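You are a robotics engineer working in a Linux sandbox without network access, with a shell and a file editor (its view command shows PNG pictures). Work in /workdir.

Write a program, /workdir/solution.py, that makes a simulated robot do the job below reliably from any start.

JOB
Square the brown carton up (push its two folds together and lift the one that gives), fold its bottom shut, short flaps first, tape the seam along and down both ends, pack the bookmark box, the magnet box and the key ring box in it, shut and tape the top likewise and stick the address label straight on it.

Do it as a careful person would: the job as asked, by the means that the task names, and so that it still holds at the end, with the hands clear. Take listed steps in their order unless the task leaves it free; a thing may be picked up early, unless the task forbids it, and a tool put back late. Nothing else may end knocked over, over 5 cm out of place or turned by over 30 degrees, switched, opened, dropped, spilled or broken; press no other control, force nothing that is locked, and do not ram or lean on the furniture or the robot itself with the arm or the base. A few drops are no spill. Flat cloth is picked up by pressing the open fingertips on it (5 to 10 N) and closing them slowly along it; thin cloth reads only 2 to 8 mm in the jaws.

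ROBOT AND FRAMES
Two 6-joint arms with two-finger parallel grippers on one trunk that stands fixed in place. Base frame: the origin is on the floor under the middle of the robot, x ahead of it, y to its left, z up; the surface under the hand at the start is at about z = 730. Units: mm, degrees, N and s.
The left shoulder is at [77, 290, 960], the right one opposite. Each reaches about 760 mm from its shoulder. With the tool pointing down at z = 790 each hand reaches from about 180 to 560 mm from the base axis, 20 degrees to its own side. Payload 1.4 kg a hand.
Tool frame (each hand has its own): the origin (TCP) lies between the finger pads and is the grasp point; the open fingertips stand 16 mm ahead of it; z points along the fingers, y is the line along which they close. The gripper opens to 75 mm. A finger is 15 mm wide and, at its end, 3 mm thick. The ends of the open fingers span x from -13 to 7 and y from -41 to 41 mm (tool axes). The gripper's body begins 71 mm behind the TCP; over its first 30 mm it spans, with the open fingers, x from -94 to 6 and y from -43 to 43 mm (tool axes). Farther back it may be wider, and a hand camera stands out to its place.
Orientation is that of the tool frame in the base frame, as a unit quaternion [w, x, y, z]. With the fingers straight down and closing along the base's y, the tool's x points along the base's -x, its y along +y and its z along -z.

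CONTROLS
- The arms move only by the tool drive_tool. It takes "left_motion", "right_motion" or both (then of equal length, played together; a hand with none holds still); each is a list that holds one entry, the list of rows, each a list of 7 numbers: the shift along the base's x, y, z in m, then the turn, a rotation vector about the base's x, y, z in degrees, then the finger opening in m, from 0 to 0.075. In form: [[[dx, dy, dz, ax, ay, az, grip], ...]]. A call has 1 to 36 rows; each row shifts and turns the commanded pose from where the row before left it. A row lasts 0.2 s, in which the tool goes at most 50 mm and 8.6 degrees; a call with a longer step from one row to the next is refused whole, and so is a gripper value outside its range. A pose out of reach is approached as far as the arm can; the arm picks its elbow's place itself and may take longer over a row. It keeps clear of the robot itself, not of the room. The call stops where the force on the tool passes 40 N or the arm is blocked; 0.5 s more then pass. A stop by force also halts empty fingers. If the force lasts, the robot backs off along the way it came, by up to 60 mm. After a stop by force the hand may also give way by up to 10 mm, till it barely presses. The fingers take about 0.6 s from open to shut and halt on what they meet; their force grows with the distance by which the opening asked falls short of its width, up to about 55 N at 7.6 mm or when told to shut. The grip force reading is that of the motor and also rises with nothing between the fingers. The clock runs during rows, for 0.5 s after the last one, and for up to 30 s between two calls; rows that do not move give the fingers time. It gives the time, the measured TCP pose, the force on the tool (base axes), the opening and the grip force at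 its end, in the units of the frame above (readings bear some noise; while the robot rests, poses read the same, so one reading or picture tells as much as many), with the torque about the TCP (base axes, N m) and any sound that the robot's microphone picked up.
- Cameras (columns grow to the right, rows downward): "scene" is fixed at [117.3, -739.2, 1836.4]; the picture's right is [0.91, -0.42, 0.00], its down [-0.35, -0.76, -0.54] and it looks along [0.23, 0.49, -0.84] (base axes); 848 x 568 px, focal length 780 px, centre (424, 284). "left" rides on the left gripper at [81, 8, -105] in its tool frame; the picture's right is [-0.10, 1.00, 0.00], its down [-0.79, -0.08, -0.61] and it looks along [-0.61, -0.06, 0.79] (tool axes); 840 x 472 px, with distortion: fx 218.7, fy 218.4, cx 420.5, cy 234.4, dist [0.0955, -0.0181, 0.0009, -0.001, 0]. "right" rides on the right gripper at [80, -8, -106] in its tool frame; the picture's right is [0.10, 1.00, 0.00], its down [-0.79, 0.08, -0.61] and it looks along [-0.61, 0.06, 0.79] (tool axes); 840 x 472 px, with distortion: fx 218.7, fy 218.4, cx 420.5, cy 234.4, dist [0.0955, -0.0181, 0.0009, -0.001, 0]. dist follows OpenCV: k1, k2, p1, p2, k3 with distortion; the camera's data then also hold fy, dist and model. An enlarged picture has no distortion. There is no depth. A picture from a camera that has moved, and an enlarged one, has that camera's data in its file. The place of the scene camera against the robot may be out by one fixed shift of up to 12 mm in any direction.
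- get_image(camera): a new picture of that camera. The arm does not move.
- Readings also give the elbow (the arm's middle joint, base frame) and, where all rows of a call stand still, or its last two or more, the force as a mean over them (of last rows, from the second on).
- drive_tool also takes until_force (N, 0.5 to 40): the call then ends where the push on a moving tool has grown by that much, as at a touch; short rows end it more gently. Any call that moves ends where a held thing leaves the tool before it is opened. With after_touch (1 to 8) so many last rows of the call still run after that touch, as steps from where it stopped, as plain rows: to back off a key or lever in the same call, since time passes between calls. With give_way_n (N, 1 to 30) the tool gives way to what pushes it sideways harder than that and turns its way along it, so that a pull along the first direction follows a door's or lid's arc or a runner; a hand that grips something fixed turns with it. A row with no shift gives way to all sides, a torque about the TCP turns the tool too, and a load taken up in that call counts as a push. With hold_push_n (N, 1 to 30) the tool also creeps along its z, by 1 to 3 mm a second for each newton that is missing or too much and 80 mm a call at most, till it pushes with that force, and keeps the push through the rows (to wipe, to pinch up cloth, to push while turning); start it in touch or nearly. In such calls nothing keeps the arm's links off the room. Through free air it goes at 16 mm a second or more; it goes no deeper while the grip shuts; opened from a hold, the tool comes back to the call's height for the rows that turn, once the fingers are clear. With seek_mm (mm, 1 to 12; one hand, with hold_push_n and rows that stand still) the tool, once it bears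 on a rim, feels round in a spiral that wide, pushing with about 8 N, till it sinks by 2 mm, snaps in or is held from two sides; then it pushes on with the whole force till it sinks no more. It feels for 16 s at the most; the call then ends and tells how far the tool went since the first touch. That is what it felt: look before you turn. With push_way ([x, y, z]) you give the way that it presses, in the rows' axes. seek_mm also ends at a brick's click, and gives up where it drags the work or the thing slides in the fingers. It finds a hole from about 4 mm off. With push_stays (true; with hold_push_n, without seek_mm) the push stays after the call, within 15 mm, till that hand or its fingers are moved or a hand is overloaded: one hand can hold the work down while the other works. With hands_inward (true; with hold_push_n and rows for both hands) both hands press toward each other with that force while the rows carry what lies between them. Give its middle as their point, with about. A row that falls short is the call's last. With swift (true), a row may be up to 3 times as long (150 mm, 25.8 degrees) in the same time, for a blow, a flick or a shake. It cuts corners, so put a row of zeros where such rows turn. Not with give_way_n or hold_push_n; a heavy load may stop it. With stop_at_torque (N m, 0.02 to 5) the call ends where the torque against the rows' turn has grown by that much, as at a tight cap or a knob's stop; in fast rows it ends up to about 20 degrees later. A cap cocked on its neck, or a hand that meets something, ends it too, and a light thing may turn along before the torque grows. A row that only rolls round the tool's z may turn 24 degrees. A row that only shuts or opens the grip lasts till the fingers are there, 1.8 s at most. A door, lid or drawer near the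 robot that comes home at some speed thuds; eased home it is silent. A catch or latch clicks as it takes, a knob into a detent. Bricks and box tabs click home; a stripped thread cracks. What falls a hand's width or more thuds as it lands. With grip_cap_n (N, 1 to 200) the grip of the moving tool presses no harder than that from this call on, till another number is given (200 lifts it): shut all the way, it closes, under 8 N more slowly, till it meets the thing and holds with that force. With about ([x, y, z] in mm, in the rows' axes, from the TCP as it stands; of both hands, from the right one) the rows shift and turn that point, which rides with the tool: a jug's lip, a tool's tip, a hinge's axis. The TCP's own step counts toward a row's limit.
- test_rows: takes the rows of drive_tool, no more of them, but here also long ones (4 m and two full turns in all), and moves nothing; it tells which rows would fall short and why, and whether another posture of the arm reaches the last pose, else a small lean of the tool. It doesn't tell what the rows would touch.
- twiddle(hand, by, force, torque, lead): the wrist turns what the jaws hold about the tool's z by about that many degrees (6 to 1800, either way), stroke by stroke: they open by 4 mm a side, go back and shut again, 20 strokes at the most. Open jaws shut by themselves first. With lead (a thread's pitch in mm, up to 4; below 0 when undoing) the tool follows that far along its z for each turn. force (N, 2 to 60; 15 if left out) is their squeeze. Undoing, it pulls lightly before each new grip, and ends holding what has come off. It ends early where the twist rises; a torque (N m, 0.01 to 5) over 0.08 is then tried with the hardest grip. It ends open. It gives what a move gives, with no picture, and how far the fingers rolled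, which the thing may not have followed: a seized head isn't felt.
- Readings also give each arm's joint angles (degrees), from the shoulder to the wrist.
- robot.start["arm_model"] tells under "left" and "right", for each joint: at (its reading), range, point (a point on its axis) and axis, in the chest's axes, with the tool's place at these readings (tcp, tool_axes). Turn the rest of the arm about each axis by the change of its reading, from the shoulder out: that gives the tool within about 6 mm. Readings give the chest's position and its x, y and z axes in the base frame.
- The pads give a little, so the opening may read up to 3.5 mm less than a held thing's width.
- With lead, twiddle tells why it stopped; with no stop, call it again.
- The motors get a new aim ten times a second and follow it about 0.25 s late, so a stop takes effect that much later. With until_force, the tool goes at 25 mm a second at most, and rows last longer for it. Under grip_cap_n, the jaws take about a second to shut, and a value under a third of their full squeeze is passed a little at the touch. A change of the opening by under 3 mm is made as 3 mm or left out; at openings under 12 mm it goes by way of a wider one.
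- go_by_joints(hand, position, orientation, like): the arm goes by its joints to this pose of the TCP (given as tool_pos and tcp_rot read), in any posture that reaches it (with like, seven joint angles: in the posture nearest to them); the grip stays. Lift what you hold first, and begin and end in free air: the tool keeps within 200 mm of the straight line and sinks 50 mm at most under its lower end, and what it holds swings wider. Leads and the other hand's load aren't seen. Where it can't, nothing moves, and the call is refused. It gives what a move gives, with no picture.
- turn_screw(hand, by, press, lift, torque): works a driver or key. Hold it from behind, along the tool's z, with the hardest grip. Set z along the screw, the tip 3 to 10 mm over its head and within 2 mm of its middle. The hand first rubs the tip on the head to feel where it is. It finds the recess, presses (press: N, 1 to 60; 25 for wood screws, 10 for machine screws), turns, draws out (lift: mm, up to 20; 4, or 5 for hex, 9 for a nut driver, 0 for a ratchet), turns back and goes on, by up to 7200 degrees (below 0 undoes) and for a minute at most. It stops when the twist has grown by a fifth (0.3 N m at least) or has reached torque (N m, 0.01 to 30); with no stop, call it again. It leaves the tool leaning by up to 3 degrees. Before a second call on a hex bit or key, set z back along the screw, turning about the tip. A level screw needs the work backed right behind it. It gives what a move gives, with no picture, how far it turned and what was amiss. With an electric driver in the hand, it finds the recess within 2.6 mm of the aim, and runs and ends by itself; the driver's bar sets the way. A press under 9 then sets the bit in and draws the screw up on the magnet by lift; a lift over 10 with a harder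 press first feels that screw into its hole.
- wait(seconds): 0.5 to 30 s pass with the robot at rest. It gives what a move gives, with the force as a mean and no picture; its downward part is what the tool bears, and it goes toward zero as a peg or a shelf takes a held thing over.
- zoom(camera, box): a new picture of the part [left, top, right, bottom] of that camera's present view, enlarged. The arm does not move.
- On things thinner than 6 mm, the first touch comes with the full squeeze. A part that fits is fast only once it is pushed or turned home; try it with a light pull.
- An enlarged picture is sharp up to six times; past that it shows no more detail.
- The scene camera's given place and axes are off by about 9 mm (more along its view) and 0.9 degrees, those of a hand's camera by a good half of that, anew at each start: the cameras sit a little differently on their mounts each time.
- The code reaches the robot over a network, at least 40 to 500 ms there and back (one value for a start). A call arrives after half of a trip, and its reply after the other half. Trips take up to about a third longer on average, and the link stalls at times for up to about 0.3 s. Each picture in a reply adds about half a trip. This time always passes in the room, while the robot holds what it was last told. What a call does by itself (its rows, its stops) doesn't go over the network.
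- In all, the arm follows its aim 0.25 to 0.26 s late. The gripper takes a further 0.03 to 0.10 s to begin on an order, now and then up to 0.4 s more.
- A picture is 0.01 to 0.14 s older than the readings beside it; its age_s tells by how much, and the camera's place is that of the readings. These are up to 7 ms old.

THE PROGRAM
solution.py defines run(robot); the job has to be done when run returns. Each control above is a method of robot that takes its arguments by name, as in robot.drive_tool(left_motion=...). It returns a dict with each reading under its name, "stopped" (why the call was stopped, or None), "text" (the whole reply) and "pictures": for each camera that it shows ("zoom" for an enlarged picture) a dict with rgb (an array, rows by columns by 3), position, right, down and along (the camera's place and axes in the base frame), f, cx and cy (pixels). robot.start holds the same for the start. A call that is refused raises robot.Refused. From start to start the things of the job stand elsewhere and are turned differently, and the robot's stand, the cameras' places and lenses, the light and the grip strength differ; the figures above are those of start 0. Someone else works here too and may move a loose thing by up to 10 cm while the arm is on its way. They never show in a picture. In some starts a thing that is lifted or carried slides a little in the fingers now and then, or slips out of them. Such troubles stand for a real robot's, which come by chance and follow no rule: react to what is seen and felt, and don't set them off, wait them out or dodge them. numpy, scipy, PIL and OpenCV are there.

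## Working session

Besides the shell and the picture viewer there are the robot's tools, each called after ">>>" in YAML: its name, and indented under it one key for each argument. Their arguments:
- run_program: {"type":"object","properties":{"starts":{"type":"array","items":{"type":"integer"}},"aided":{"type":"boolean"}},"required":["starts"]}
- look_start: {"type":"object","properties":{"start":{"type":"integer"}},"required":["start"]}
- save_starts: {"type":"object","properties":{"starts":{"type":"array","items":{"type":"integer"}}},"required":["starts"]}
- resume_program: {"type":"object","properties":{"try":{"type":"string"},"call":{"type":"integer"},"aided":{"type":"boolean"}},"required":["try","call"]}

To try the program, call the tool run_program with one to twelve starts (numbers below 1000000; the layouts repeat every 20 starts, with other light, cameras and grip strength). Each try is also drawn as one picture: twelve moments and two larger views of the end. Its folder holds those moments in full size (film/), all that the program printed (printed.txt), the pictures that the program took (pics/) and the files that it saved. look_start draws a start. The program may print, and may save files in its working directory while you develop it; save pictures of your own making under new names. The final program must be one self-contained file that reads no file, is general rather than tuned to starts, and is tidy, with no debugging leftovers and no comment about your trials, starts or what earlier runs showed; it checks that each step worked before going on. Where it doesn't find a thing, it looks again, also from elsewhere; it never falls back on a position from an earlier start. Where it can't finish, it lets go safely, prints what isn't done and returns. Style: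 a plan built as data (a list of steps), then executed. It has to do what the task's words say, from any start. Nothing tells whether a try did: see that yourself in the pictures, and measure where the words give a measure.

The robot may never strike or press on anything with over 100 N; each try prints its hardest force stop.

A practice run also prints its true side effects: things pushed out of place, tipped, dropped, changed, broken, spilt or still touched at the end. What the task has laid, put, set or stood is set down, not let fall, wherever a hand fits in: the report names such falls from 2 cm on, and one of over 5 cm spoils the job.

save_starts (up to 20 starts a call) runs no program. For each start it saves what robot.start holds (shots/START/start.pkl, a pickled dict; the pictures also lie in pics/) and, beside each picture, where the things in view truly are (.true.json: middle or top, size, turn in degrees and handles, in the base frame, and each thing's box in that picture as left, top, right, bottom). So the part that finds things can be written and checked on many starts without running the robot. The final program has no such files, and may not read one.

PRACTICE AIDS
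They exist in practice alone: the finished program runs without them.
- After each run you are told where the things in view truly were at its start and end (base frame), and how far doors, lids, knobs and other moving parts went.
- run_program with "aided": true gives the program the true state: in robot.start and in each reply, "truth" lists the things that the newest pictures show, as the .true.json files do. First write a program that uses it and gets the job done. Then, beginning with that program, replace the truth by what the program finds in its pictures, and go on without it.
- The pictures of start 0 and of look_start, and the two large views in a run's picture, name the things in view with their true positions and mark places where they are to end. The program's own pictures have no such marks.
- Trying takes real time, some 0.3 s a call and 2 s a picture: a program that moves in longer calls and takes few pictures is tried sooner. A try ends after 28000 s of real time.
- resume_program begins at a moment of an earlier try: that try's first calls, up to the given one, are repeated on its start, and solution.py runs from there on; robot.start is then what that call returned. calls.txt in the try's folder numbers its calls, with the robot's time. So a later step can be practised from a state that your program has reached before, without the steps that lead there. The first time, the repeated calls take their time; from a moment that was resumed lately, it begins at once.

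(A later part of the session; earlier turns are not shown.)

View /workdir/w/a.png

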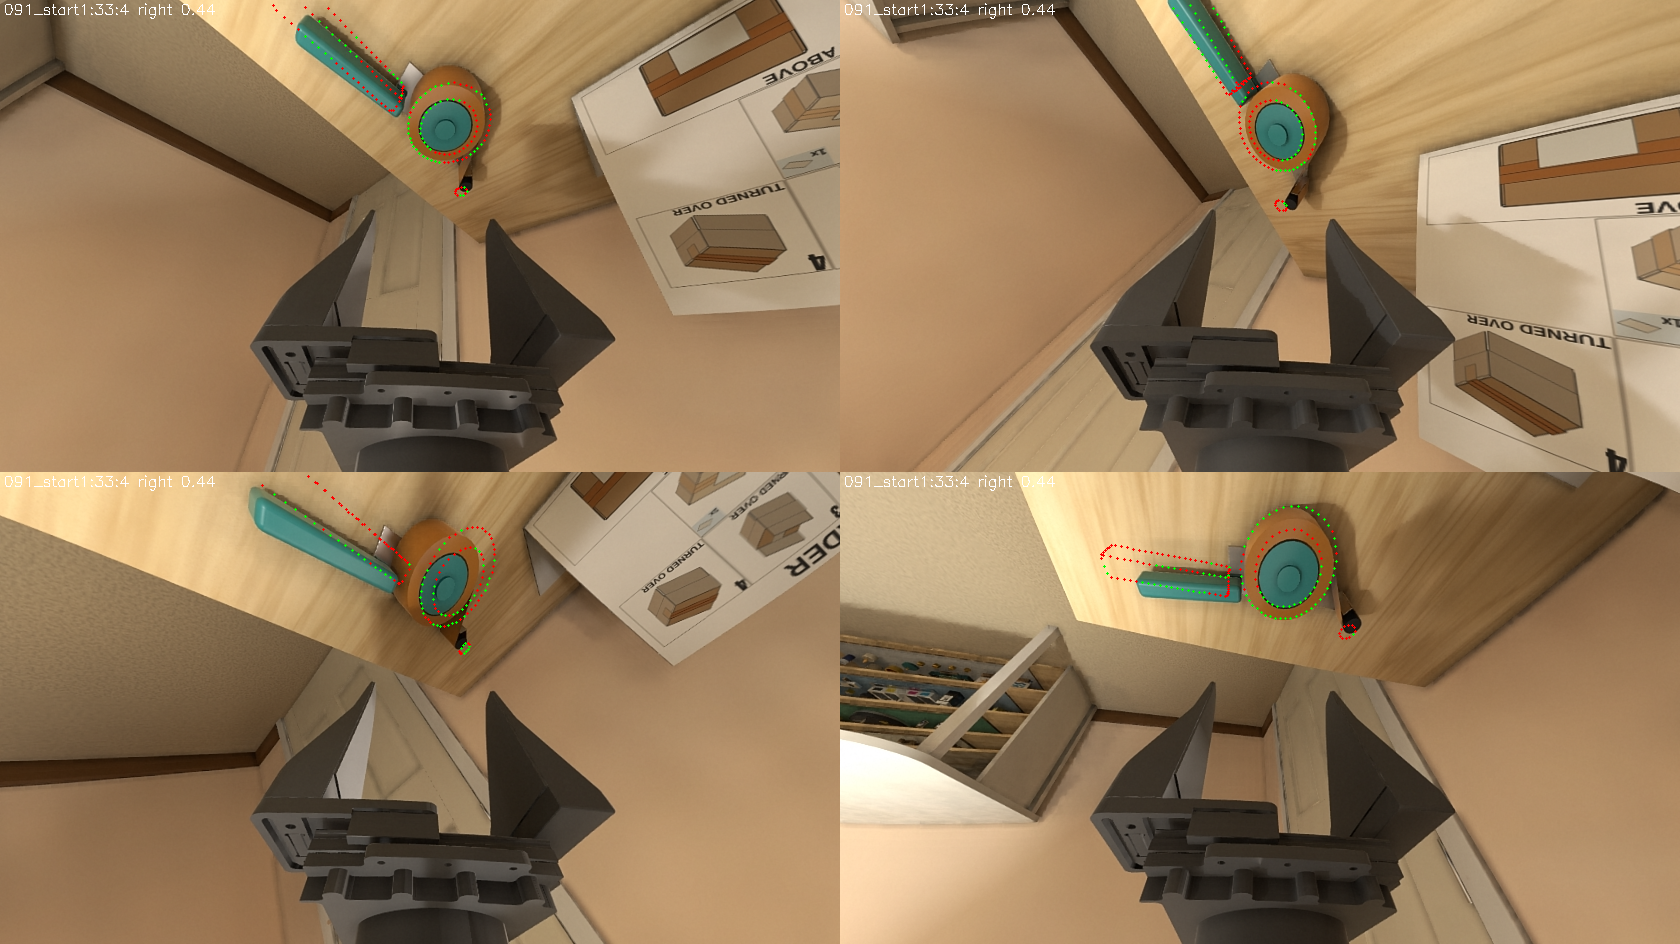

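```bash
cd /workdir && cat fin/c_sight.py
```

```text
# ---------------------------------------------------------------- the hand cameras

SLOPE_SCALE = 8192  # slopes of colour are kept as whole numbers


def edge_strength(slope_x, slope_y, cos, sin):
    """From 0 to 1: how clearly the colour changes in one direction, and in that alone."""
    across = np.linalg.norm(slope_x * cos + slope_y * sin, axis=-1)
    along = np.linalg.norm(slope_y * cos - slope_x * sin, axis=-1)
    change = np.maximum(across - along, 0)
    return change / (change + 0.025 * SLOPE_SCALE)


class View:
    """A hand camera's picture, with the arms as they stood."""

    def __init__(self, rig, hand):
        picture = rig.robot.get_image(camera=hand)["pictures"][hand]
        self.hand, self.rgb = hand, picture["rgb"]
        self.focal, self.middle = vec(picture["f"], picture["fy"]), vec(picture["cx"], picture["cy"])
        self.distortion = vec(*picture["dist"])
        self.stance = {h: (rig[h].loaded_joints(), rig[h].gap()) for h in HANDS}
        self.place(rig)

    def place(self, rig):
        """Works out where the camera was, and how far each of its rays gets before it meets an arm."""
        self.centre, self.rotation = rig[self.hand].model.camera(self.stance[self.hand][0])
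        bulk = np.vstack([balls(h, rig[h].model.links(q + rig[h].model.error(q)), gap) for h, (q, gap) in self.stance.items()])
        local, radius = (bulk[:, :3] - self.centre) @ self.rotation, bulk[:, 3]
        distance = np.linalg.norm(local, axis=1)
        keep = (distance > 2.6 * radius) & (distance > 60)
        local, radius, distance = local[keep], radius[keep] + 4, distance[keep]
        height, width = self.rgb.shape[:2]
        grid = np.stack(np.meshgrid(np.arange(2, width, 4), np.arange(2, height, 4)), -1)
        hit = self.rays(grid).astype("f4") @ unit(local).T.astype("f4") > np.sqrt(1 - (radius / distance) ** 2)
        order = np.argsort(distance)
        self.free_range = np.where(hit.any(-1), distance[order][hit[..., order].argmax(-1)], np.inf)

    def colours(self):
        """Logarithms of brightness, of red over green and of green over blue."""
        red, green, blue = cv2.split(np.log(self.rgb.astype("f4") + 8))
        return cv2.merge([cv2.GaussianBlur(layer, (0, 0), blur)
                          for layer, blur in (((red + green + blue) / 3, 0.9), (red - green, 1.4), (green - blue, 1.4))])

    @cached_property
    def slopes(self):
        layers = self.colours() * np.float32((1, 2.5, 1.5))
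        return [cv2.Sobel(layers, -1, *order, scale=SLOPE_SCALE / 8).astype("i2") for order in ((1, 0), (0, 1))]

    @cached_property
    def edge_maps(self):
        """At half size, for each of eight directions: how much of an edge lies near each pixel."""
        spread = cv2.getStructuringElement(cv2.MORPH_ELLIPSE, (7, 7))
        slopes = [slope.astype("f4") for slope in self.slopes]
        maps = (cv2.dilate(edge_strength(*slopes, *cos_sin(22.5 * k)), spread) for k in range(8))
        return np.array([cv2.GaussianBlur(image, (0, 0), 2)[::2, ::2].astype("f2") for image in maps])

    def rays(self, pixels):
        """Directions in the camera's own frame."""
        lens = np.array([[self.focal[0], 0, self.middle[0]], [0, self.focal[1], self.middle[1]], [0, 0, 1]])
        flat = cv2.undistortPointsIter(pixels.reshape(-1, 1, 2).astype("f4"), lens, self.distortion, None, None,
                                       (cv2.TERM_CRITERIA_COUNT, 20, 0)).reshape(pixels.shape)
        return unit(np.concatenate([flat, np.ones(pixels.shape[:-1] + (1,))], -1))

    def pixels(self, points):
        local = (points - self.centre) @ self.rotation
        depth = np.maximum(local[..., 2], 1e-3)
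        x, y = local[..., 0] / depth, local[..., 1] / depth
        k1, k2, p1, p2, _ = self.distortion
        r2 = np.minimum(x * x + y * y, 4.5)
        gain = 1 + k1 * r2 + k2 * r2 * r2
        bent = (x * gain + 2 * p1 * x * y + p2 * (r2 + 2 * x * x), y * gain + p1 * (r2 + 2 * y * y) + 2 * p2 * x * y)
        return np.stack(bent, -1) * self.focal + self.middle

    def shows(self, points, pixels=None):
        """Which points are in the picture, with no arm before them."""
        pixels = self.pixels(points) if pixels is None else pixels
        size = self.rgb.shape[1::-1]
        inside = ((pixels > 4) & (pixels < np.subtract(size, 5))).all(-1)
        cell = np.where(inside[..., None], pixels / 4, 0).astype(int)
        return inside & (self.free_range[cell[..., 1], cell[..., 0]] > np.linalg.norm(points - self.centre, axis=-1))

    def sample(self, image, points):
        """An image of this view at a grid of points, and where that is valid."""
        pixels = self.pixels(points).astype("f4")
        values = cv2.remap(image, pixels[..., 0], pixels[..., 1], cv2.INTER_CUBIC, borderMode=cv2.BORDER_REPLICATE)
        return values, self.shows(points, pixels)


Sheet = namedtuple("Sheet", "origin across down size")
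Sheet.__doc__ = "A plane seen as an image: the place of its first pixel, a pixel's two steps, width and height."


def sheet_points(sheet, pixels=None):
    if pixels is None:
        pixels = np.stack(np.meshgrid(*(np.arange(n, dtype="f4") for n in sheet.size)), -1)
    return sheet.origin + pixels[..., :1] * sheet.across + pixels[..., 1:] * sheet.down


def from_above(z, step=1.0, far=850, near=120, left=420, right=-760):
    return Sheet(vec(far, left, z), vec(0, -step, 0), vec(-step, 0, 0),
                 (int((left - right) / step), int((far - near) / step)))


# ---------------------------------------------------------------- calibration

LEAFLET_NORMAL = ry(30)[:, 0]
CALIBRATION_SHEETS = (from_above(TABLE_Z), Sheet(vec(640, 250, TABLE_Z) + 380 * ry(30)[:, 2], vec(0, -1, 0),
                                                 -ry(30)[:, 2], (900, 440)))
# Spreads of: joint offsets, the camera's shift and turn on its mount, the links' flex, the shoulder's shift and tilt.
MODEL_SPREAD = vec(0.5, 0.7, 0.7, 2.5, 2.5, 2.5, 7, 4, 7, 0.5, 0.5, 0.5, 0.01, 0.03, 0.03, 0.2, 0.2, 0.15, 8, 5, 4, 0.4, 0.4)
POSE_SPREAD = vec(0.5, 0.5, 0.5, 0.1, 0.1, 0.1)
LEAFLET_SPREAD = vec(0.5, 0.05, 300)
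Marks = namedtuple("Marks", "places looks rays")
Matches = namedtuple("Matches", "first second on_leaflet first_ray second_ray")


def landmarks(view, sheet):
    """Features of a view, described as they look on a plane, so that all views of it agree."""
    points = sheet_points(sheet)
    grey, valid = view.sample(cv2.cvtColor(view.rgb, cv2.COLOR_RGB2GRAY), points)
    normal = np.cross(sheet.across, sheet.down)
    valid &= abs(np.dot(sheet.origin - view.centre, normal)) > 0.3 * np.linalg.norm(points - view.centre, axis=-1)
    light = np.log(grey.astype("f4") + 8)
    image = np.clip(128 + 130 * (light - cv2.GaussianBlur(light, (0, 0), 25)), 0, 255).astype("u1")
    sift = cv2.SIFT_create(contrastThreshold=0.02)
    found = {k.pt: k for k in sift.detect(image, cv2.erode(valid.astype("u1"), np.ones((9, 9)))) if 2.4 < k.size < 24}
    found = sorted(found.values(), key=lambda k: -k.response)[:900]
    if len(found) < 8:
        return None
    found, looks = sift.compute(image, [cv2.KeyPoint(*k.pt, k.size, 0, k.response, k.octave) for k in found])
    places = np.array([k.pt for k in found]) - 0.25
    rays = unit((sheet_points(sheet, places) - view.centre) @ view.rotation)
    return Marks(places, np.sqrt(looks / (looks.sum(1, keepdims=True) + 1e-6)), rays)


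def pair_up(a, b, coplanar):
    likeness = a.looks @ b.looks.T
    i, j = np.arange(len(likeness)), likeness.argmax(1)
    closest, mutual = likeness[i, j], likeness.argmax(0)[j] == i
    likeness[i, j] = 0
    good = mutual & (1 - closest < 0.72 * (1 - likeness.max(1))) & (np.linalg.norm(a.places - b.places[j], axis=1) < 160)
    i, j = i[good], j[good]
    if coplanar and len(i) >= 12:
        good = cv2.findHomography(a.places[i], b.places[j], cv2.RANSAC, 2.0)[1].ravel() > 0
        i, j = i[good], j[good]
    return (i, j) if len(i) >= (12 if coplanar else 8) else (i[:0], j[:0])


def match_views(views):
    found = []
    for on_leaflet, sheet in enumerate(CALIBRATION_SHEETS):
        marks = [(k, m) for k, m in enumerate(landmarks(view, sheet) for view in views) if m is not None]
        for (first, a), (second, b) in itertools.combinations(marks, 2):
            i, j = pair_up(a, b, on_leaflet)
            found.append((*(np.full(len(i), value) for value in (first, second, on_leaflet)), a.rays[i], b.rays[j]))
    if sum(len(entry[0]) for entry in found) < 500:
        raise Trouble("the cameras see too little to calibrate the arms")
    return Matches(*map(np.concatenate, zip(*found)))


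def leaflet_plane(values):
    normal = unit(LEAFLET_NORMAL + (0, values[0], values[1]))
    return normal, np.dot(normal, vec(640 + values[2], -200, TABLE_Z))


def mismatch(matches, first, second, leaflet):
    """For each match: how far its rays miss each other, and the leaflet's plane (pixels)."""
    a = np.einsum("nij,nj->ni", first[1][matches.first], matches.first_ray)
    b = np.einsum("nij,nj->ni", second[1][matches.second], matches.second_ray)
    start, end = first[0][matches.first], second[0][matches.second]
    across_a, across_b = np.cross(end - start, a), np.cross(end - start, b)
    apart = (across_a * b).sum(1) / np.sqrt(((across_a ** 2).sum(1) + (across_b ** 2).sum(1)) / 2 + 1e-9)
    normal, offset = leaflet_plane(leaflet)
    spot = start + a * ((offset - start @ normal) / np.maximum(a @ normal, 0.05))[:, None]
    off_plane = ((unit(spot - end) - b) * unit(np.cross(across_b, b) + 1e-9)).sum(1) * matches.on_leaflet
    return 218 * np.stack([apart, off_plane], 1)


def adjusted(model, change):
    return replace(model, offsets=model.offsets + change[:6], mount_at=model.mount_at + change[6:9],
                   mount_axes=model.mount_axes @ spin(change[9:12]), flex=model.flex + change[12:18],
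                   shift=model.shift + change[18:21], tilt=spin((*change[21:], 0)) @ model.tilt)


def nudged(cameras, change):
    change = np.broadcast_to(change, (len(cameras[0]), 6))
    return cameras[0] + change[:, :3], Rotation.from_rotvec(np.radians(change[:, 3:])).as_matrix() @ cameras[1]


def calibrate(rig, views):
    """Fits both arms' models so that all views agree. Gives points on the leaflet's face."""
    matches, count = match_views(views), len(views)
    nominal = {hand: rig[hand].model for hand in HANDS}
    weights = 1 / np.concatenate([MODEL_SPREAD, MODEL_SPREAD, np.tile(POSE_SPREAD, count), LEAFLET_SPREAD]) ** 2
    values, own = np.zeros(len(weights)), 2 * len(MODEL_SPREAD)
    columns = np.column_stack([matches.first[:, None] * 6 + range(6), matches.second[:, None] * 6 + range(6),
                               np.tile(6 * count + np.arange(3), (len(matches.first), 1))])
    columns = np.repeat(columns, 2, 0).ravel()
    rows = np.repeat(np.arange(2 * len(matches.first)), 15)

    def cameras_for(changes):
        models = {hand: adjusted(nominal[hand], change) for hand, change in zip(HANDS, changes.reshape(2, -1))}
        return tuple(map(np.array, zip(*(models[v.hand].camera(v.stance[v.hand][0]) for v in views))))

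    for round_, scale in enumerate((30, 20, 14, 10, 10, 6, 6, 4, 3, 2, 2, 1.5, 1.5, 1, 1, 0.7, 0.7, 0.5, 0.5, 0.5)):
        plain, leaflet = cameras_for(values[:own]), values[-3:]
        if round_ % 4 == 0:
            effects = [np.column_stack([at - plain[0], turn_of(facing @ plain[1].transpose(0, 2, 1))]).ravel() / 0.01
                       for at, facing in (cameras_for(values[:own] + step) for step in 0.01 * np.eye(own))]
            link = np.hstack([np.vstack([np.array(effects).T, np.zeros((3, own))]), np.eye(6 * count + 3)])
        cameras = nudged(plain, values[own:-3].reshape(-1, 6))
        miss, steps = mismatch(matches, cameras, cameras, leaflet), 1e-4 * np.eye(6)
        slopes = [mismatch(matches, nudged(cameras, step), cameras, leaflet) for step in steps]
        slopes += [mismatch(matches, cameras, nudged(cameras, step), leaflet) for step in steps]
        slopes += [mismatch(matches, cameras, cameras, leaflet + step) for step in steps[:3, :3]]
        trust = 1 / (1 + (miss[:, 0] / scale) ** 2)
        trust = np.column_stack([trust, trust * (round_ > 2) / (1 + (miss[:, 1] / scale / (5 if round_ < 8 else 1)) ** 2)])
        trust /= max(0.7, scale / 3)
        slopes = (np.stack(slopes, -1) - miss[..., None]) / 1e-4 * trust[..., None]
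        slopes = sparse.csr_matrix((slopes.ravel(), (rows, columns)), shape=(miss.size, len(link)))
        normal = link.T @ (slopes.T @ slopes).toarray() @ link + np.diag(weights)
        values -= np.linalg.solve(normal, link.T @ (slopes.T @ (miss * trust).ravel()) + weights * values)
    agreeing = (np.abs(miss) < 1).all(1)
    between_arms = np.array([view.hand == LEFT for view in views])
    between_arms = between_arms[matches.first] != between_arms[matches.second]
    if agreeing.mean() < 0.5 or (agreeing & between_arms).sum() < 100:
        raise Trouble("the cameras' views don't agree")
    for hand, change in zip(HANDS, values[:own].reshape(2, -1)):
        rig[hand].model = adjusted(nominal[hand], change)
        rig[hand].aim = rig[hand].here()
    for view in views:
        view.place(rig)
    chosen = agreeing & (matches.on_leaflet > 0)
    start = cameras[0][matches.first[chosen]]
    rays = np.einsum("nij,nj->ni", cameras[1][matches.first[chosen]], matches.first_ray[chosen])
    normal, offset = leaflet_plane(values[-3:])
    return start + rays * ((offset - start @ normal) / (rays @ normal))[:, None]


def level(rig, table, views, shift):
    """Shifts and tilts the frame in which the arms are reckoned, so that the table lies level at its height."""
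    tilt = spin(np.degrees(np.cross(table.rotation[:, 2], UP)))
    corner = at_height(table.centre + shift, TABLE_Z)
    for hand in HANDS:
        model = rig[hand].model
        shoulder = corner + tilt @ (SHOULDER[hand] + model.shift - table.centre)
        rig[hand].model = replace(model, shift=shoulder - SHOULDER[hand], tilt=tilt @ model.tilt)
        rig[hand].aim = rig[hand].here()
    for view in views:
        view.place(rig)
    return replace(table, centre=corner, rotation=rz(table.yaw))
```

```bash
cd /workdir/dev && python3 - <<'E'
from off import *
print=builtins.print
r='091_start1'; j=obj(r,'state01'); g=j.things[GUN]; print(g.centre,g.yaw)
V=shots(r,[30,31,32,33]); T=V[0].truth; print({k:v for k,v in T['teal tape gun'].items()})
for rr in ['091_start3','091_start18','091_start5']:
    print([ (k,v) for k,v in metas(rr)[28]['truth']['teal tape gun'].items() if k in('size','centre','yaw')])
g=Gun(vec(*T['teal tape gun']['centre']),rz(T['teal tape gun']['yaw']))
ims=[]
for v in V:
    im=drawn(v,[g]); c=v.pixels(g.centre[None])[0].astype(int); im=np.pad(im,((130,130),(130,130),(0,0)))[c[1]:c[1]+260,c[0]:c[0]+260]
    ims.append(cv2.resize(im,None,fx=1.6,fy=1.6)); print(refine(g,[v],[],('x','y','yaw'),(3,2,2))[1:], v.centre.round())
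save(tile(ims,4))
E
```

```text
[ 352.5 -614.1  759. ] 13.68955649275631
{'name': 'teal tape gun', 'centre': [358.0, -611.0, 759.0], 'size': [307.0, 125.0, 58.0], 'yaw': 12.0, 'tilt': 0, 'foot_top_z': [730.0, 788.0], 'handles': [[270.0, -647.0, 759.0]]}
[('centre', [351.0, -542.0, 759.0]), ('size', [307.0, 125.0, 58.0]), ('yaw', 25.0)]
[('centre', [368.0, -621.0, 759.0]), ('size', [307.0, 125.0, 58.0]), ('yaw', 2.0)]
[('centre', [365.0, -651.0, 759.0]), ('size', [307.0, 125.0, 58.0]), ('yaw', 3.0)]
(0.4433352876031637, 1125) [ 235. -490. 1058.]
(0.3898214667784761, 1080) [ 328. -416. 1037.]
(0.4314481475902008, 1170) [ 155. -624.  991.]
(0.4182534851854084, 1170) [ 313. -506. 1058.]
```

View /workdir/w/a.png

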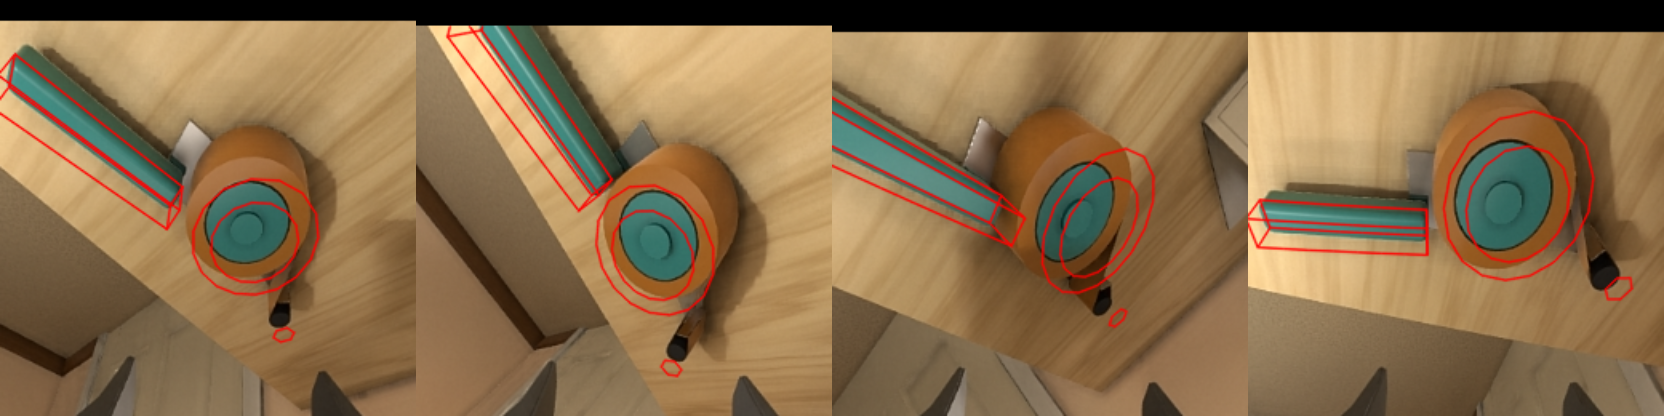

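```bash
cd /workdir/dev && sed -n '/^class ArmModel/,$p' ../fin/a_geometry.py | head -60; grep -n "PLAY\|STIFFNESS\|^FLEX" ../fin/a_geometry.py | head; X=zzz ./T 091_start1 2 1 12; python3 - <<'E'
from off import *
print=builtins.print
r='091_start1'; j=obj(r,'state01')
T=metas(r)[30]['truth']; g=Gun(vec(*T['teal tape gun']['centre'])+(-3,-1,0),rz(T['teal tape gun']['yaw']))
for v in shots(r,list(range(13,26))+[30,31,32,33,34,38]):
    out=[]
    for t in (g,j.things['leaflet'],j.things['table']):
        f=refine(t,[v],ROBOT_BODY,(),(2,)); out.append(f'{f.match:.2f}/{f.seen}')
    print(v.number,v.stance[RIGHT][0].round(),j.rig[RIGHT].model.error(v.stance[RIGHT][0]).round(1),*out)
E
```

```text
class ArmModel:
    """How an arm and its camera truly lie, against what is read."""
    hand: str
    mount_at: np.ndarray
    mount_axes: np.ndarray
    offsets: np.ndarray = field(default_factory=lambda: np.zeros(6))
    flex: np.ndarray = field(default_factory=lambda: vec(0, 0.07, 0.02, 0.4, 0.7, 0.1))
    shift: np.ndarray = field(default_factory=lambda: np.zeros(3))
    tilt: np.ndarray = field(default_factory=lambda: ry(-0.9))

    def links(self, q):
        return chain(self.hand, q, self.shift, self.tilt)

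    def inverse(self, tcp, rotation):
        shoulder = SHOULDER[self.hand]
        return inverse(self.hand, shoulder + (tcp - shoulder - self.shift) @ self.tilt, self.tilt.T @ rotation)

    def error(self, q):
        return self.offsets + self.flex * weight_torques(self.hand, q)

    def camera(self, q_read):
        tcp, rotation = self.links(q_read + self.error(q_read))[3:]
        return tcp + rotation @ self.mount_at, rotation @ self.mount_axes
154:STIFFNESS = vec(300, 300, 280, 17, 15, 12)  # N m per radian, of the motors
== 2 lay the tape gun ready
#84 park/t L[201,502,1022] F[0,-1,0] g73 
#85 view_from/t R[586,-499,956] F[0,0,-1] g75 
#86 view_from/t R[585,-496,944] F[3,-1,1] g75 
  see tape p30 m0.97/945 [662,-525,759] y-1 err[-3,2,0] -0.4 
#88 approach/t R[606,-540,832] F[1,0,0] g75 
  see tape p31 m0.93/882 [664,-524,759] y-1 err[-1,3,0] 0.5 
#90 pick_gun/m R[606,-540,789] F[0,0,0] g60 
#91 pick_gun/s R[609,-541,788] F[-3,1,0] g60 
#92 pick_gun/m R[611,-541,742] F[-1,1,1] g60 
#93 pick_gun/s R[611,-541,742] F[-2,0,1] g60 
#94 pick_gun/s R[607,-540,740] F[4,-2,0] g60 
13 [ 36.  42.  72.  75. 156.  93.] [ 0.4  0.4  0.  -1.   0.8 -2.2] 0.16/909 0.31/825 0.00/0
14 [-35.  14. 153. -53.  30.  41.] [ 0.4 -0.  -0.  -0.4  1.4 -2.2] 0.09/279 0.34/975 0.00/0
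15 [-21.  35.  84.  64.  46.  43.] [ 0.4  0.3  0.  -1.   1.5 -2.2] 0.00/0 0.30/950 0.00/0
16 [ 36.  39.  75.  78. 122. -21.] [ 0.4  0.4  0.  -1.1  0.9 -2.2] 0.00/0 0.45/700 0.15/180
17 [ -18.    7.  115.   14.   39. -100.] [ 0.4  0.1  0.1 -0.5  1.4 -2.2] 0.00/0 0.67/900 0.75/360
18 [ 32.   4. 155. -74. 121.  34.] [ 0.4 -0.1  0.  -0.2  1.2 -2.2] 0.00/0 0.29/700 0.00/0
19 [  57.    4.  151.  -39.  157. -108.] [ 0.4 -0.1  0.  -0.4  1.  -2.2] 0.00/0 0.54/1050 0.00/0
20 [ 37.  47.  47.  56. 111.  38.] [ 0.4  0.5  0.1 -0.6  1.1 -2.2] 0.00/0 0.21/525 1.00/90
21 [ 31. -53. 165. -10. 122.  45.] [ 0.4 -0.5  0.1 -0.2  1.1 -2.2] 0.09/360 0.32/875 0.00/0
22 [24. 22. 84. 70. 89.  1.] [ 0.4  0.2  0.  -0.9  1.2 -2.2] 0.00/0 0.61/900 1.00/570
23 [ 1. 42. 50. 73. 82. -2.] [ 0.4  0.5  0.  -0.7  1.2 -2.2] 0.00/0 0.69/975 0.57/210
24 [-31.  44.  47.  71.  87.  -1.] [ 0.4  0.5  0.1 -0.7  1.2 -2.2] 0.20/360 0.30/425 0.00/0
25 [-41.  25.  71.  79.  96.   6.] [ 0.4  0.3  0.  -0.9  1.1 -2.2] 0.36/1125 0.53/600 0.01/150
30 [-42.  13.  83.  64.  93.   6.] [ 0.4  0.2  0.1 -0.7  1.2 -2.2] 0.37/1116 0.42/550 0.00/30
31 [-18.  30.  70.  74. 121.  17.] [ 0.4  0.3  0.  -0.9  1.  -2.2] 0.33/1080 0.90/300 0.00/0
32 [-71.  38.  62.  76.  54. -15.] [ 0.4  0.4  0.  -0.9  1.5 -2.2] 0.46/1170 0.32/550 0.13/60
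33 [-46.  31.  60.  77.  94.  36.] [ 0.4  0.3  0.  -0.8  1.2 -2.2] 0.24/1170 0.00/0 0.35/180
34 [-42.  13.  83.  64.  93.   7.] [ 0.4  0.2  0.1 -0.7  1.2 -2.2] 0.34/1116 0.59/500 0.04/30
38 [-42.  14.  82.  65.  93.   7.] [ 0.4  0.2  0.1 -0.7  1.2 -2.2] 0.33/1116 0.54/525 0.00/30
```

```bash
cd /workdir/dev && sed -i 's#d=$(ls -d /workdir/runs/$1\* | tail -1)#d=$(ls -d /workdir/runs/$1 2>/dev/null || ls -d /workdir/runs/$1* | tail -1)#' T && python3 - <<'E'
from off import *
print=builtins.print
for d in sorted(glob.glob('/workdir/runs/09[01]_*')):
    r=os.path.basename(d); j=obj(r,'state01'); V=shots(r,range(1,26))
    out=[]
    for k in ('leaflet',FEEDER,*BOXES,GUN,CARTON):
        f=refine(j.things[k],V,j.screens(k),('x','y','z','yaw')); out.append(f'{k[:3]} {f.thing.centre[2]-j.things[k].centre[2]:.1f}/{f.match:.2f}')
    print(r,[turn_of(j.rig[h].model.tilt).round(1)[:2] for h in HANDS],*out)
E
```

```text
090_start0 [array([0.1, 0. ]), array([ 0.4, -0.7])] lea 1.2/0.97 lab -9.6/0.70 boo 0.6/0.88 mag -0.3/0.89 key -1.1/0.84 tap -2.6/0.78 car -6.4/0.77
090_start10 [array([-0.2, -0.9]), array([-0.3, -0.5])] lea 3.4/0.98 lab 1.9/0.97 boo 1.2/0.94 mag 0.6/0.93 key -0.2/0.88 tap 2.5/0.78 car 1.9/0.90
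090_start11 [array([-0.1, -0.7]), array([ 0.1, -0.8])] lea 2.7/1.00 lab 0.5/1.00 boo -0.4/0.96 mag -0.7/0.95 key -1.3/0.96 tap 0.1/0.81 car 0.2/0.91
090_start13 [array([-0.2, -1.3]), array([-0.2, -1.4])] lea 4.8/0.99 lab 2.0/0.96 boo 0.3/0.90 mag 0.6/0.93 key 1.1/0.93 tap 4.1/0.82 car 3.2/0.91
090_start14 [array([-0.7, -1. ]), array([ 0.3, -1.2])] lea 4.4/0.96 lab 1.2/0.99 boo -1.2/0.90 mag 0.3/0.93 key -0.8/0.92 tap 1.4/0.79 car 3.0/0.90
090_start16 [array([-0.6, -0.7]), array([-0.2, -0.4])] lea 4.2/0.99 lab 0.5/0.99 boo -0.3/0.96 mag 0.6/0.97 key 1.2/0.91 tap 4.9/0.82 car 4.8/0.91
090_start8 [array([-0.1, -0.8]), array([-0.1, -1.3])] lea 3.8/1.00 lab 1.1/0.97 boo 0.6/0.89 mag 0.1/0.94 key -0.3/0.97 tap 1.9/0.79 car 0.9/0.89
090_start9 [array([ 0.1, -0.6]), array([ 0.3, -1.4])] lea 2.3/0.98 lab 1.7/0.95 boo 0.3/0.95 mag 0.2/0.96 key 0.4/0.94 tap -0.1/0.78 car -0.3/0.86
091_start1 [array([ 1.6, -1.6]), array([ 1.8, -1.4])] lea -8.8/0.73 lab -0.6/0.87 boo -2.1/0.93 mag -4.6/0.93 key -7.5/0.93 tap -1.5/0.26 car -8.3/0.72
091_start15 [array([-0.4, -0.3]), array([-0.4, -0.8])] lea 5.7/0.98 lab 2.1/0.98 boo 0.4/0.91 mag 1.2/0.92 key 1.1/0.91 tap 5.4/0.81 car 3.2/0.87
091_start17 [array([-0. , -0.9]), array([ 0.1, -1. ])] lea 1.7/0.98 lab -0.3/0.97 boo -1.3/0.88 mag -0.9/0.87 key -0.7/0.90 tap -0.1/0.79 car 0.9/0.85
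091_start18 [array([-0.2, -0.7]), array([ 0.1, -1. ])] lea 3.7/0.99 lab 1.7/0.97 boo -0.5/0.97 mag 0.1/0.94 key 0.2/0.97 tap 1.7/0.84 car 2.2/0.91
091_start19 [array([-0.1, -0.7]), array([-0. , -1.2])] lea 4.7/0.98 lab 3.4/0.99 boo 0.9/0.90 mag 0.7/0.95 key -1.0/0.94 tap 0.3/0.76 car 1.1/0.87
091_start3 [array([-0.3, -0.6]), array([-0. , -0.4])] lea 2.8/0.98 lab 0.1/0.98 boo -0.9/0.88 mag -0.3/0.96 key -0.0/0.98 tap 3.0/0.79 car 1.1/0.91
091_start4 [array([-0.2, -0.5]), array([-0.3, -0.8])] lea 2.9/0.98 lab 1.1/1.00 boo 0.0/0.90 mag 0.5/0.97 key 0.6/0.96 tap 2.3/0.78 car 2.3/0.89
091_start5 [array([-0.2, -1. ]), array([-0.3, -0.5])] lea 3.2/0.94 lab 0.5/0.96 boo 1.1/0.97 mag -0.8/0.94 key 0.2/0.96 tap 2.4/0.80 car 2.2/0.84
```

```bash
cd /workdir/runs && for d in 090_* 091_*; do echo $d $(grep -E "prise:[0-9]+/f|push_folds:[0-9]+/f|drag:[0-9]+/f" $d/log.txt | head -5 | sed -E 's/^#[0-9]+ ([a-z])([a-z])[a-z_]*:[0-9]+\/f ([LR])\[[-0-9]+,[-0-9]+,([0-9]+)\] F\[[-0-9]+,[-0-9]+,([-0-9]+)\].*/\1\2\3\4(\5)/'); done
```

```text
090_start0 drL740(4) drR742(3) prL731(3) prR738(2) puL728(2)
090_start10
090_start11 drL741(2) drR742(0) prL732(1) prR740(0) puL729(1)
090_start13 drL741(3) drR744(4) prL731(2) prR743(3) puL731(2)
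090_start14 drL742(2) drR744(0) prL732(2) prR741(2) puL730(2)
090_start16 drL743(2) drR747(0) prL733(3) prR743(0) puL732(3)
090_start8 drL740(2) drR744(5) prL732(2) prR742(0) puL730(1)
090_start9 drL740(3) drR743(3) prL730(2) prR740(1) puL732(3)
091_start1
091_start15 drL742(1) drR745(3) prL732(2) prR742(2) puL730(2)
091_start17 drL741(4) drR742(4) prL731(3) prR739(2) puL728(2)
091_start18 drL741(2) drR744(3) drL740(1) drR744(3) prL731(1)
091_start19 prL731(1) prR740(1) prL731(2) prR740(0) puL732(2)
091_start3 drL740(2) drR745(3) prL733(1) prR742(3) puL731(1)
091_start4 drL741(3) drR745(1) prL731(0) prR742(2) prL732(2)
091_start5 drL743(2) drR745(0) drL741(2) drR745(1) prL732(3)
```

```bash
cd /workdir/dev && ls ../runs/091_start1/pics | head -5; ls ../runs/091_start1 | grep -v "^fit\|^state\|^load"; cat ../runs/091_start1/pics/$(ls ../runs/091_start1/pics | grep json | head -1) | head -c 600; grep -l calibrate *.py | head; cat ed.py
```

```text
000_left.json
000_left.png
000_right.json
000_right.png
000_scene.json
calls.txt
film
film.png
log.txt
pics
printed.txt
solution.py
views.pkl
{"position": [183.4, 81.5, 1098.1], "right": [0.1011, 0.9949, -0.0048], "down": [0.7879, -0.0771, 0.6109], "along": [0.6075, -0.0656, -0.7917], "f": 218.7, "cx": 420.5, "cy": 234.4, "fy": 218.4, "dist": [0.0955, -0.0181, 0.0009, -0.001, 0], "model": "radial", "age_s": 0.041}k1.py
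k7.py
s1.py
import os
def sub(f,a,b):
    f=f if '/' in f else '/workdir/fin/'+[n for n in sorted(os.listdir('/workdir/fin')) if n.startswith(f)][0]
    s=open(f).read(); assert s.count(a)==1,(f,s.count(a),a); open(f,'w').write(s.replace(a,b))
```

```bash
cd /workdir/dev && grep -E "see|PRINT" ../runs/090_start0/log.txt | head -24 | cut -c1-130; python3 - <<'E'
from off import *
print=builtins.print
r='090_start0'; j=obj(r,'state01'); M=metas(r)
for k in (0,5,11,15,20,24): print(k,{n:M[k]['truth'][n]['centre'] for n in ('address label','left wall','teal tape gun') if n in M[k]['truth']})
print([(k,t.centre.round()) for k,t in j.things.items()])
E
```

```text
  see label p25 m0.62/1428 [687,118,805] y-22 err[7,5,0] 0.8 REJECTED
  see bookmark p25 m0.78/2472 [522,176,742] y14 err[-2,3,0] 0.4 
  see magnet p25 m0.66/2844 [498,53,746] y-18 err[-1,3,0] -0.0 
  see key p25 m0.61/1392 [338,78,744] y-60 err[-3,0,0] 0.9 REJECTED
  see tape p25 m0.68/4527 [523,-545,759] y19 err[-2,0,0] -0.6 
  see carton p25 m0.73/7472 [399,-218,738] y16 err[3,0,2]~2 sh3 fl[0,0,0,0] 
  see label p31 m0.66/2220 [682,118,805] y-21 err[2,5,0] 1.8 
  see key p31 m0.59/2124 [339,81,744] y-65 err[-2,3,0] -3.7 REJECTED
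PRINT Trying to find the things: the key ring box can't be found.
  see label p56 m0.65/984 [694,124,805] y-22 err[14,11,0] 0.9 
  see bookmark p56 m0.66/1572 [521,187,742] y15 err[-3,14,0] 0.8 
  see magnet p56 m0.64/2412 [500,58,746] y-18 err[1,8,0] -0.2 
  see key p56 m0.64/1128 [337,78,744] y-58 err[-4,0,0] 3.5 
  see tape p56 m0.63/5058 [525,-546,759] y20 err[0,-1,0] -0.2 
  see carton p56 m0.70/7472 [397,-217,740] y16 err[1,1,5]~3 sh5 fl[0,0,0,0] 
  see magnet p57 m0.69/504 [506,70,746] y-21 err[7,20,0] -3.3 
  see magnet p58 m0.61/624 [502,76,746] y-19 err[3,26,0] -0.5 REJECTED
  see magnet p58 m1.00/624 [493,50,746] y-19 err[-6,0,0] -1.3 
PRINT Trying to set the boxes aside: the fingers met something beside the magnet box.
  see magnet p59 m0.99/492 [498,52,746] y-18 err[-1,2,0] -0.4 
  see magnet p60 m0.98/492 [293,259,746] y-1 err[-3,2,0] 0.1 
  see key p61 m1.00/384 [337,79,744] y-60 err[-4,1,0] 0.5 
  see key p62 m1.00/384 [410,272,744] y-0 err[-5,2,0] -0.0 
  see tape p63 m0.90/1017 [517,-545,759] y19 err[-8,0,0] -0.8 
0 {'address label': [680.0, 113.0, 805.0], 'left wall': [366.0, -113.0, 738.0]}
5 {'address label': [680.0, 113.0, 805.0], 'left wall': [366.0, -113.0, 738.0]}
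11 {'address label': [680.0, 113.0, 805.0], 'left wall': [366.0, -113.0, 738.0]}
15 {'address label': [680.0, 113.0, 805.0], 'left wall': [366.0, -113.0, 738.0], 'teal tape gun': [525.0, -545.0, 759.0]}
20 {'address label': [680.0, 113.0, 805.0], 'left wall': [366.0, -113.0, 738.0], 'teal tape gun': [525.0, -545.0, 759.0]}
24 {'address label': [680.0, 113.0, 805.0], 'left wall': [366.0, -113.0, 738.0], 'teal tape gun': [525.0, -545.0, 759.0]}
[('table', array([246., 312., 730.])), ('leaflet', array([ 632., -204.,  730.])), ('bookmark box', array([519., 183., 742.])), ('magnet box', array([497.,  59., 746.])), ('tape gun', array([ 519., -544.,  759.])), ('carton', array([ 395., -217.,  740.])), ('label feeder', array([690., 127., 805.])), ('key ring box', array([338.,  80., 744.]))]
```

```bash
cd /workdir/dev && cat > sv.py <<'E'
"""offline calibration of a run's survey"""
from off import *
print=builtins.print
class Still:
    def __init__(s,n): s.start=pickle.load(open(f'/workdir/shots/{n}/start.pkl','rb'))
def fresh(r,count=25):
    n=int(r.split('start')[1]); job=Job(Still(n)); V=views_of(r,job.rig,range(count)); return job,V
def calibrated(r):
    f=f'/tmp/off/cal_{r}.pkl'
    if os.path.exists(f):
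        job,face=undump(open(f,'rb').read()); return job,views_of(r,job.rig,range(25)),face
    job,V=fresh(r); face=mod.calibrate(job.rig,V); job.rig.robot=None; dump((job,face),f); return job,V,face
E
python3 - <<'E'
from sv import *
import inspect,time
src=inspect.getsource(mod.calibrate).replace("    agreeing = (np","    DBG[:]=[matches,miss,values,weights]\n    agreeing = (np"); mod.DBG=[]; exec(src,mod.__dict__)
for r in ('090_start0','091_start1','090_start11'):
    job,V=fresh(r); t=time.time(); mod.calibrate(job.rig,V); m,miss,val,w=mod.DBG
    ag=(np.abs(miss)<1).all(1); print(r,len(ag),'agree',ag.mean().round(2),'leaf',m.on_leaflet.sum(),ag[m.on_leaflet>0].mean().round(2),ag[m.on_leaflet==0].mean().round(2),'t',round(time.time()-t))
    z=val*np.sqrt(w); print(' L',z[:23].round(1),'\n R',z[23:46].round(1),'\n pose rms',np.sqrt((z[46:-3]**2).reshape(-1,6).mean(1)).round(1),val[-3:])
    print(' per view',[int((ag&((m.first==k)|(m.second==k))).sum()) for k in range(25)])
E
```

```text
090_start0 27739 agree 0.93 leaf 21452 0.99 0.74 t 18
 L [-0.2 -0.8 -0.2  1.7  0.5  0.4  0.  -0.1 -2.  -0.3  0.4  0.2  0.   0.3 -0.9  0.7  1.6 -0.1  1.4 -0.1 -0.3 -0.3  0.7] 
 R [ 0.7 -0.2 -0.3 -0.6  0.2 -0.4 -1.1  1.5  2.5 -0.3  0.5 -0.2  0.   0.1 -0.5  0.6  0.4  0.2 -1.4  0.1  0.3  0.6 -0.7] 
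 pose rms [1.1 1.4 0.9 1.1 1.2 0.2 0.8 0.7 0.6 1.4 3.4 0.6 0.1 0.6 0.5 0.8 1.  1.  0.4 1.4 0.7 1.  1.4 0.5 0.5] [  0.    0.  -13.9]
 per view [2990, 2502, 2220, 2823, 2188, 2127, 3605, 2149, 1941, 527, 1160, 1229, 2437, 2940, 2576, 1836, 2178, 1685, 3678, 2274, 2827, 731, 1865, 997, 371]
091_start1 14454 agree 0.9 leaf 9822 0.99 0.69 t 16
 L [ 1.  -0.6  0.9 -1.3  0.7  0.2  0.3  0.5  0.1 -0.2 -0.5 -0.6  0.   0.6 -1.8  0.3  0.4  0.  -0.5 -0.3  0.3 -0.4 -0.2] 
 R [ 0.7 -0.7 -0.3 -0.4  0.5 -0.9  0.4 -1.9 -0.2  0.7 -0.1  0.4  0.   0.6  0.8  0.5  1.3  0.2  0.5  0.3 -0.3  0.   0.2] 
 pose rms [0.6 0.5 0.4 0.9 0.9 1.1 1.1 1.  1.2 0.7 1.  0.7 0.7 0.9 0.5 0.8 0.5 0.9 0.7 1.6 0.8 0.7 1.4 0.8 0.5] [   0.     0.  -140.8]
 per view [1816, 385, 207, 1020, 892, 414, 1848, 798, 736, 395, 443, 539, 1059, 1213, 1593, 1807, 78, 1724, 2444, 1415, 2002, 1443, 952, 372, 299]
090_start11 23629 agree 0.93 leaf 18772 0.98 0.73 t 17
 L [-1.7 -0.3  0.1  1.6 -1.2  0.3  0.3 -0.5 -0.7 -0.8 -0.   0.1  0.   0.5 -2.   0.6  0.9 -0.1  1.7  0.1 -0.4 -0.   0.1] 
 R [-0.6 -0.8  0.8 -1.2 -0.1 -1.6  0.2  0.  -1.4 -0.3 -0.2 -0.6  0.   0.3 -0.3  0.4  0.4  0.1 -1.7 -0.1  0.4  0.4 -0.1] 
 pose rms [0.6 0.7 0.8 1.1 0.6 0.6 0.8 1.1 1.  0.9 0.9 0.4 0.6 0.6 0.5 0.7 0.4 0.8 0.6 1.  0.5 0.7 0.8 0.4 0.8] [ -0.    0.  135.3]
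 per view [1860, 1583, 1801, 2726, 1239, 2213, 2896, 1961, 1920, 532, 914, 618, 2171, 2022, 1692, 1996, 689, 1943, 2925, 1968, 2405, 1733, 1273, 1740, 1228]
```

```bash
cd /workdir/dev && python3 - <<'E'
from sv import *
r='090_start0'; job,V,face=calibrated(r); j=obj(r,'state01')
lf=find_leaflet(V[::2],face); print(lf.thing.centre,lf.thing.yaw,lf.match)
for h in HANDS:
  W=[v for v in V if v.hand==h]
  f=refine(lf.thing,W,ROBOT_BODY,('x','y','z','yaw','roll','pitch')); print(h,'leaflet',f.thing.centre,turn_of(f.thing.rotation),f.match)
  for k in (FEEDER,*BOXES,GUN,CARTON):
    best_=max((refine(j.things[k].varied('z',dz),W,j.screens(k),('x','y','z','yaw')) for dz in (-16,-8,0,8,16)),key=worth); print('  ',k,best_.thing.centre,round(best_.thing.centre[2]-j.things[k].centre[2],1),round(best_.match,2),mod.truth_error(k,best_.thing,V[-1].truth))
print(V[-1].truth.keys())
save(tile([drawn(v,[lf.thing]+[j.things[k] for k in (FEEDER,*BOXES,GUN,CARTON)]) for v in (V[9],V[10],V[11],V[22])],2))
E
```

```text
[ 633.7 -201.5  730. ] -1.323184679876448 0.6993586000475445
left leaflet [ 630.  -201.4  739.6] [-0.1 -0.4  0.6] 0.9671361502347418
   label feeder [672.3 115.8 813.2] 8.2 0.89 err[-8, 3, 8] 0.7
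   bookmark box [519.8 175.1 746.9] 4.9 0.92 err[-4, 2, 5] 0.4
   magnet box [494.5  52.6 750.9] 4.9 0.87 err[-4, 3, 5] -0.2
   key ring box [336.9  79.3 747.9] 3.9 0.93 err[-4, 1, 4] 0.8
   tape gun [ 518.  -544.4  766.9] 7.9 0.8 err[-7, 1, 8] 4.1
   carton [ 392.9 -215.6  742.3] 2.4 0.85 err[-4, 3, 7]~3 sh5 fl[0, 0, 0, 0]
right leaflet [ 630.4 -202.7  739.5] [-0.  -0.2  0.7] 0.9848484848484849
   label feeder [671.8 111.2 815.3] 10.3 1.0 err[-8, -2, 10] 0.5
   bookmark box [519.  170.6 752.3] 10.3 0.93 err[-5, -2, 10] 0.6
   magnet box [494.7  51.5 753.3] 7.3 0.96 err[-4, 1, 7] -0.6
   key ring box [339.2  80.1 748.1] 4.1 0.93 err[-2, 2, 4] 0.1
   tape gun [ 517.9 -543.4  764.6] 5.6 0.8 err[-7, 2, 6] -0.7
   carton [ 397.3 -216.9  739.3] -0.6 0.72 err[1, 2, 4]~3 sh5 fl[0, 0, 0, 0]
dict_keys(['brown carton', 'bookmark box', 'inside', 'magnet box', 'key ring box', 'address label', 'back wall', 'back bottom flap', 'right wall', 'right bottom flap', 'front bottom flap', 'left wall', 'back top flap', 'left bottom flap', 'front top flap', 'left top flap', 'chipboard gift tag', 'rubber stamp', 'kitchen scale tare button', 'ink pad', 'kitchen scale', 'label feeder', 'leaflet', 'teal tape gun', 'right top flap'])
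```

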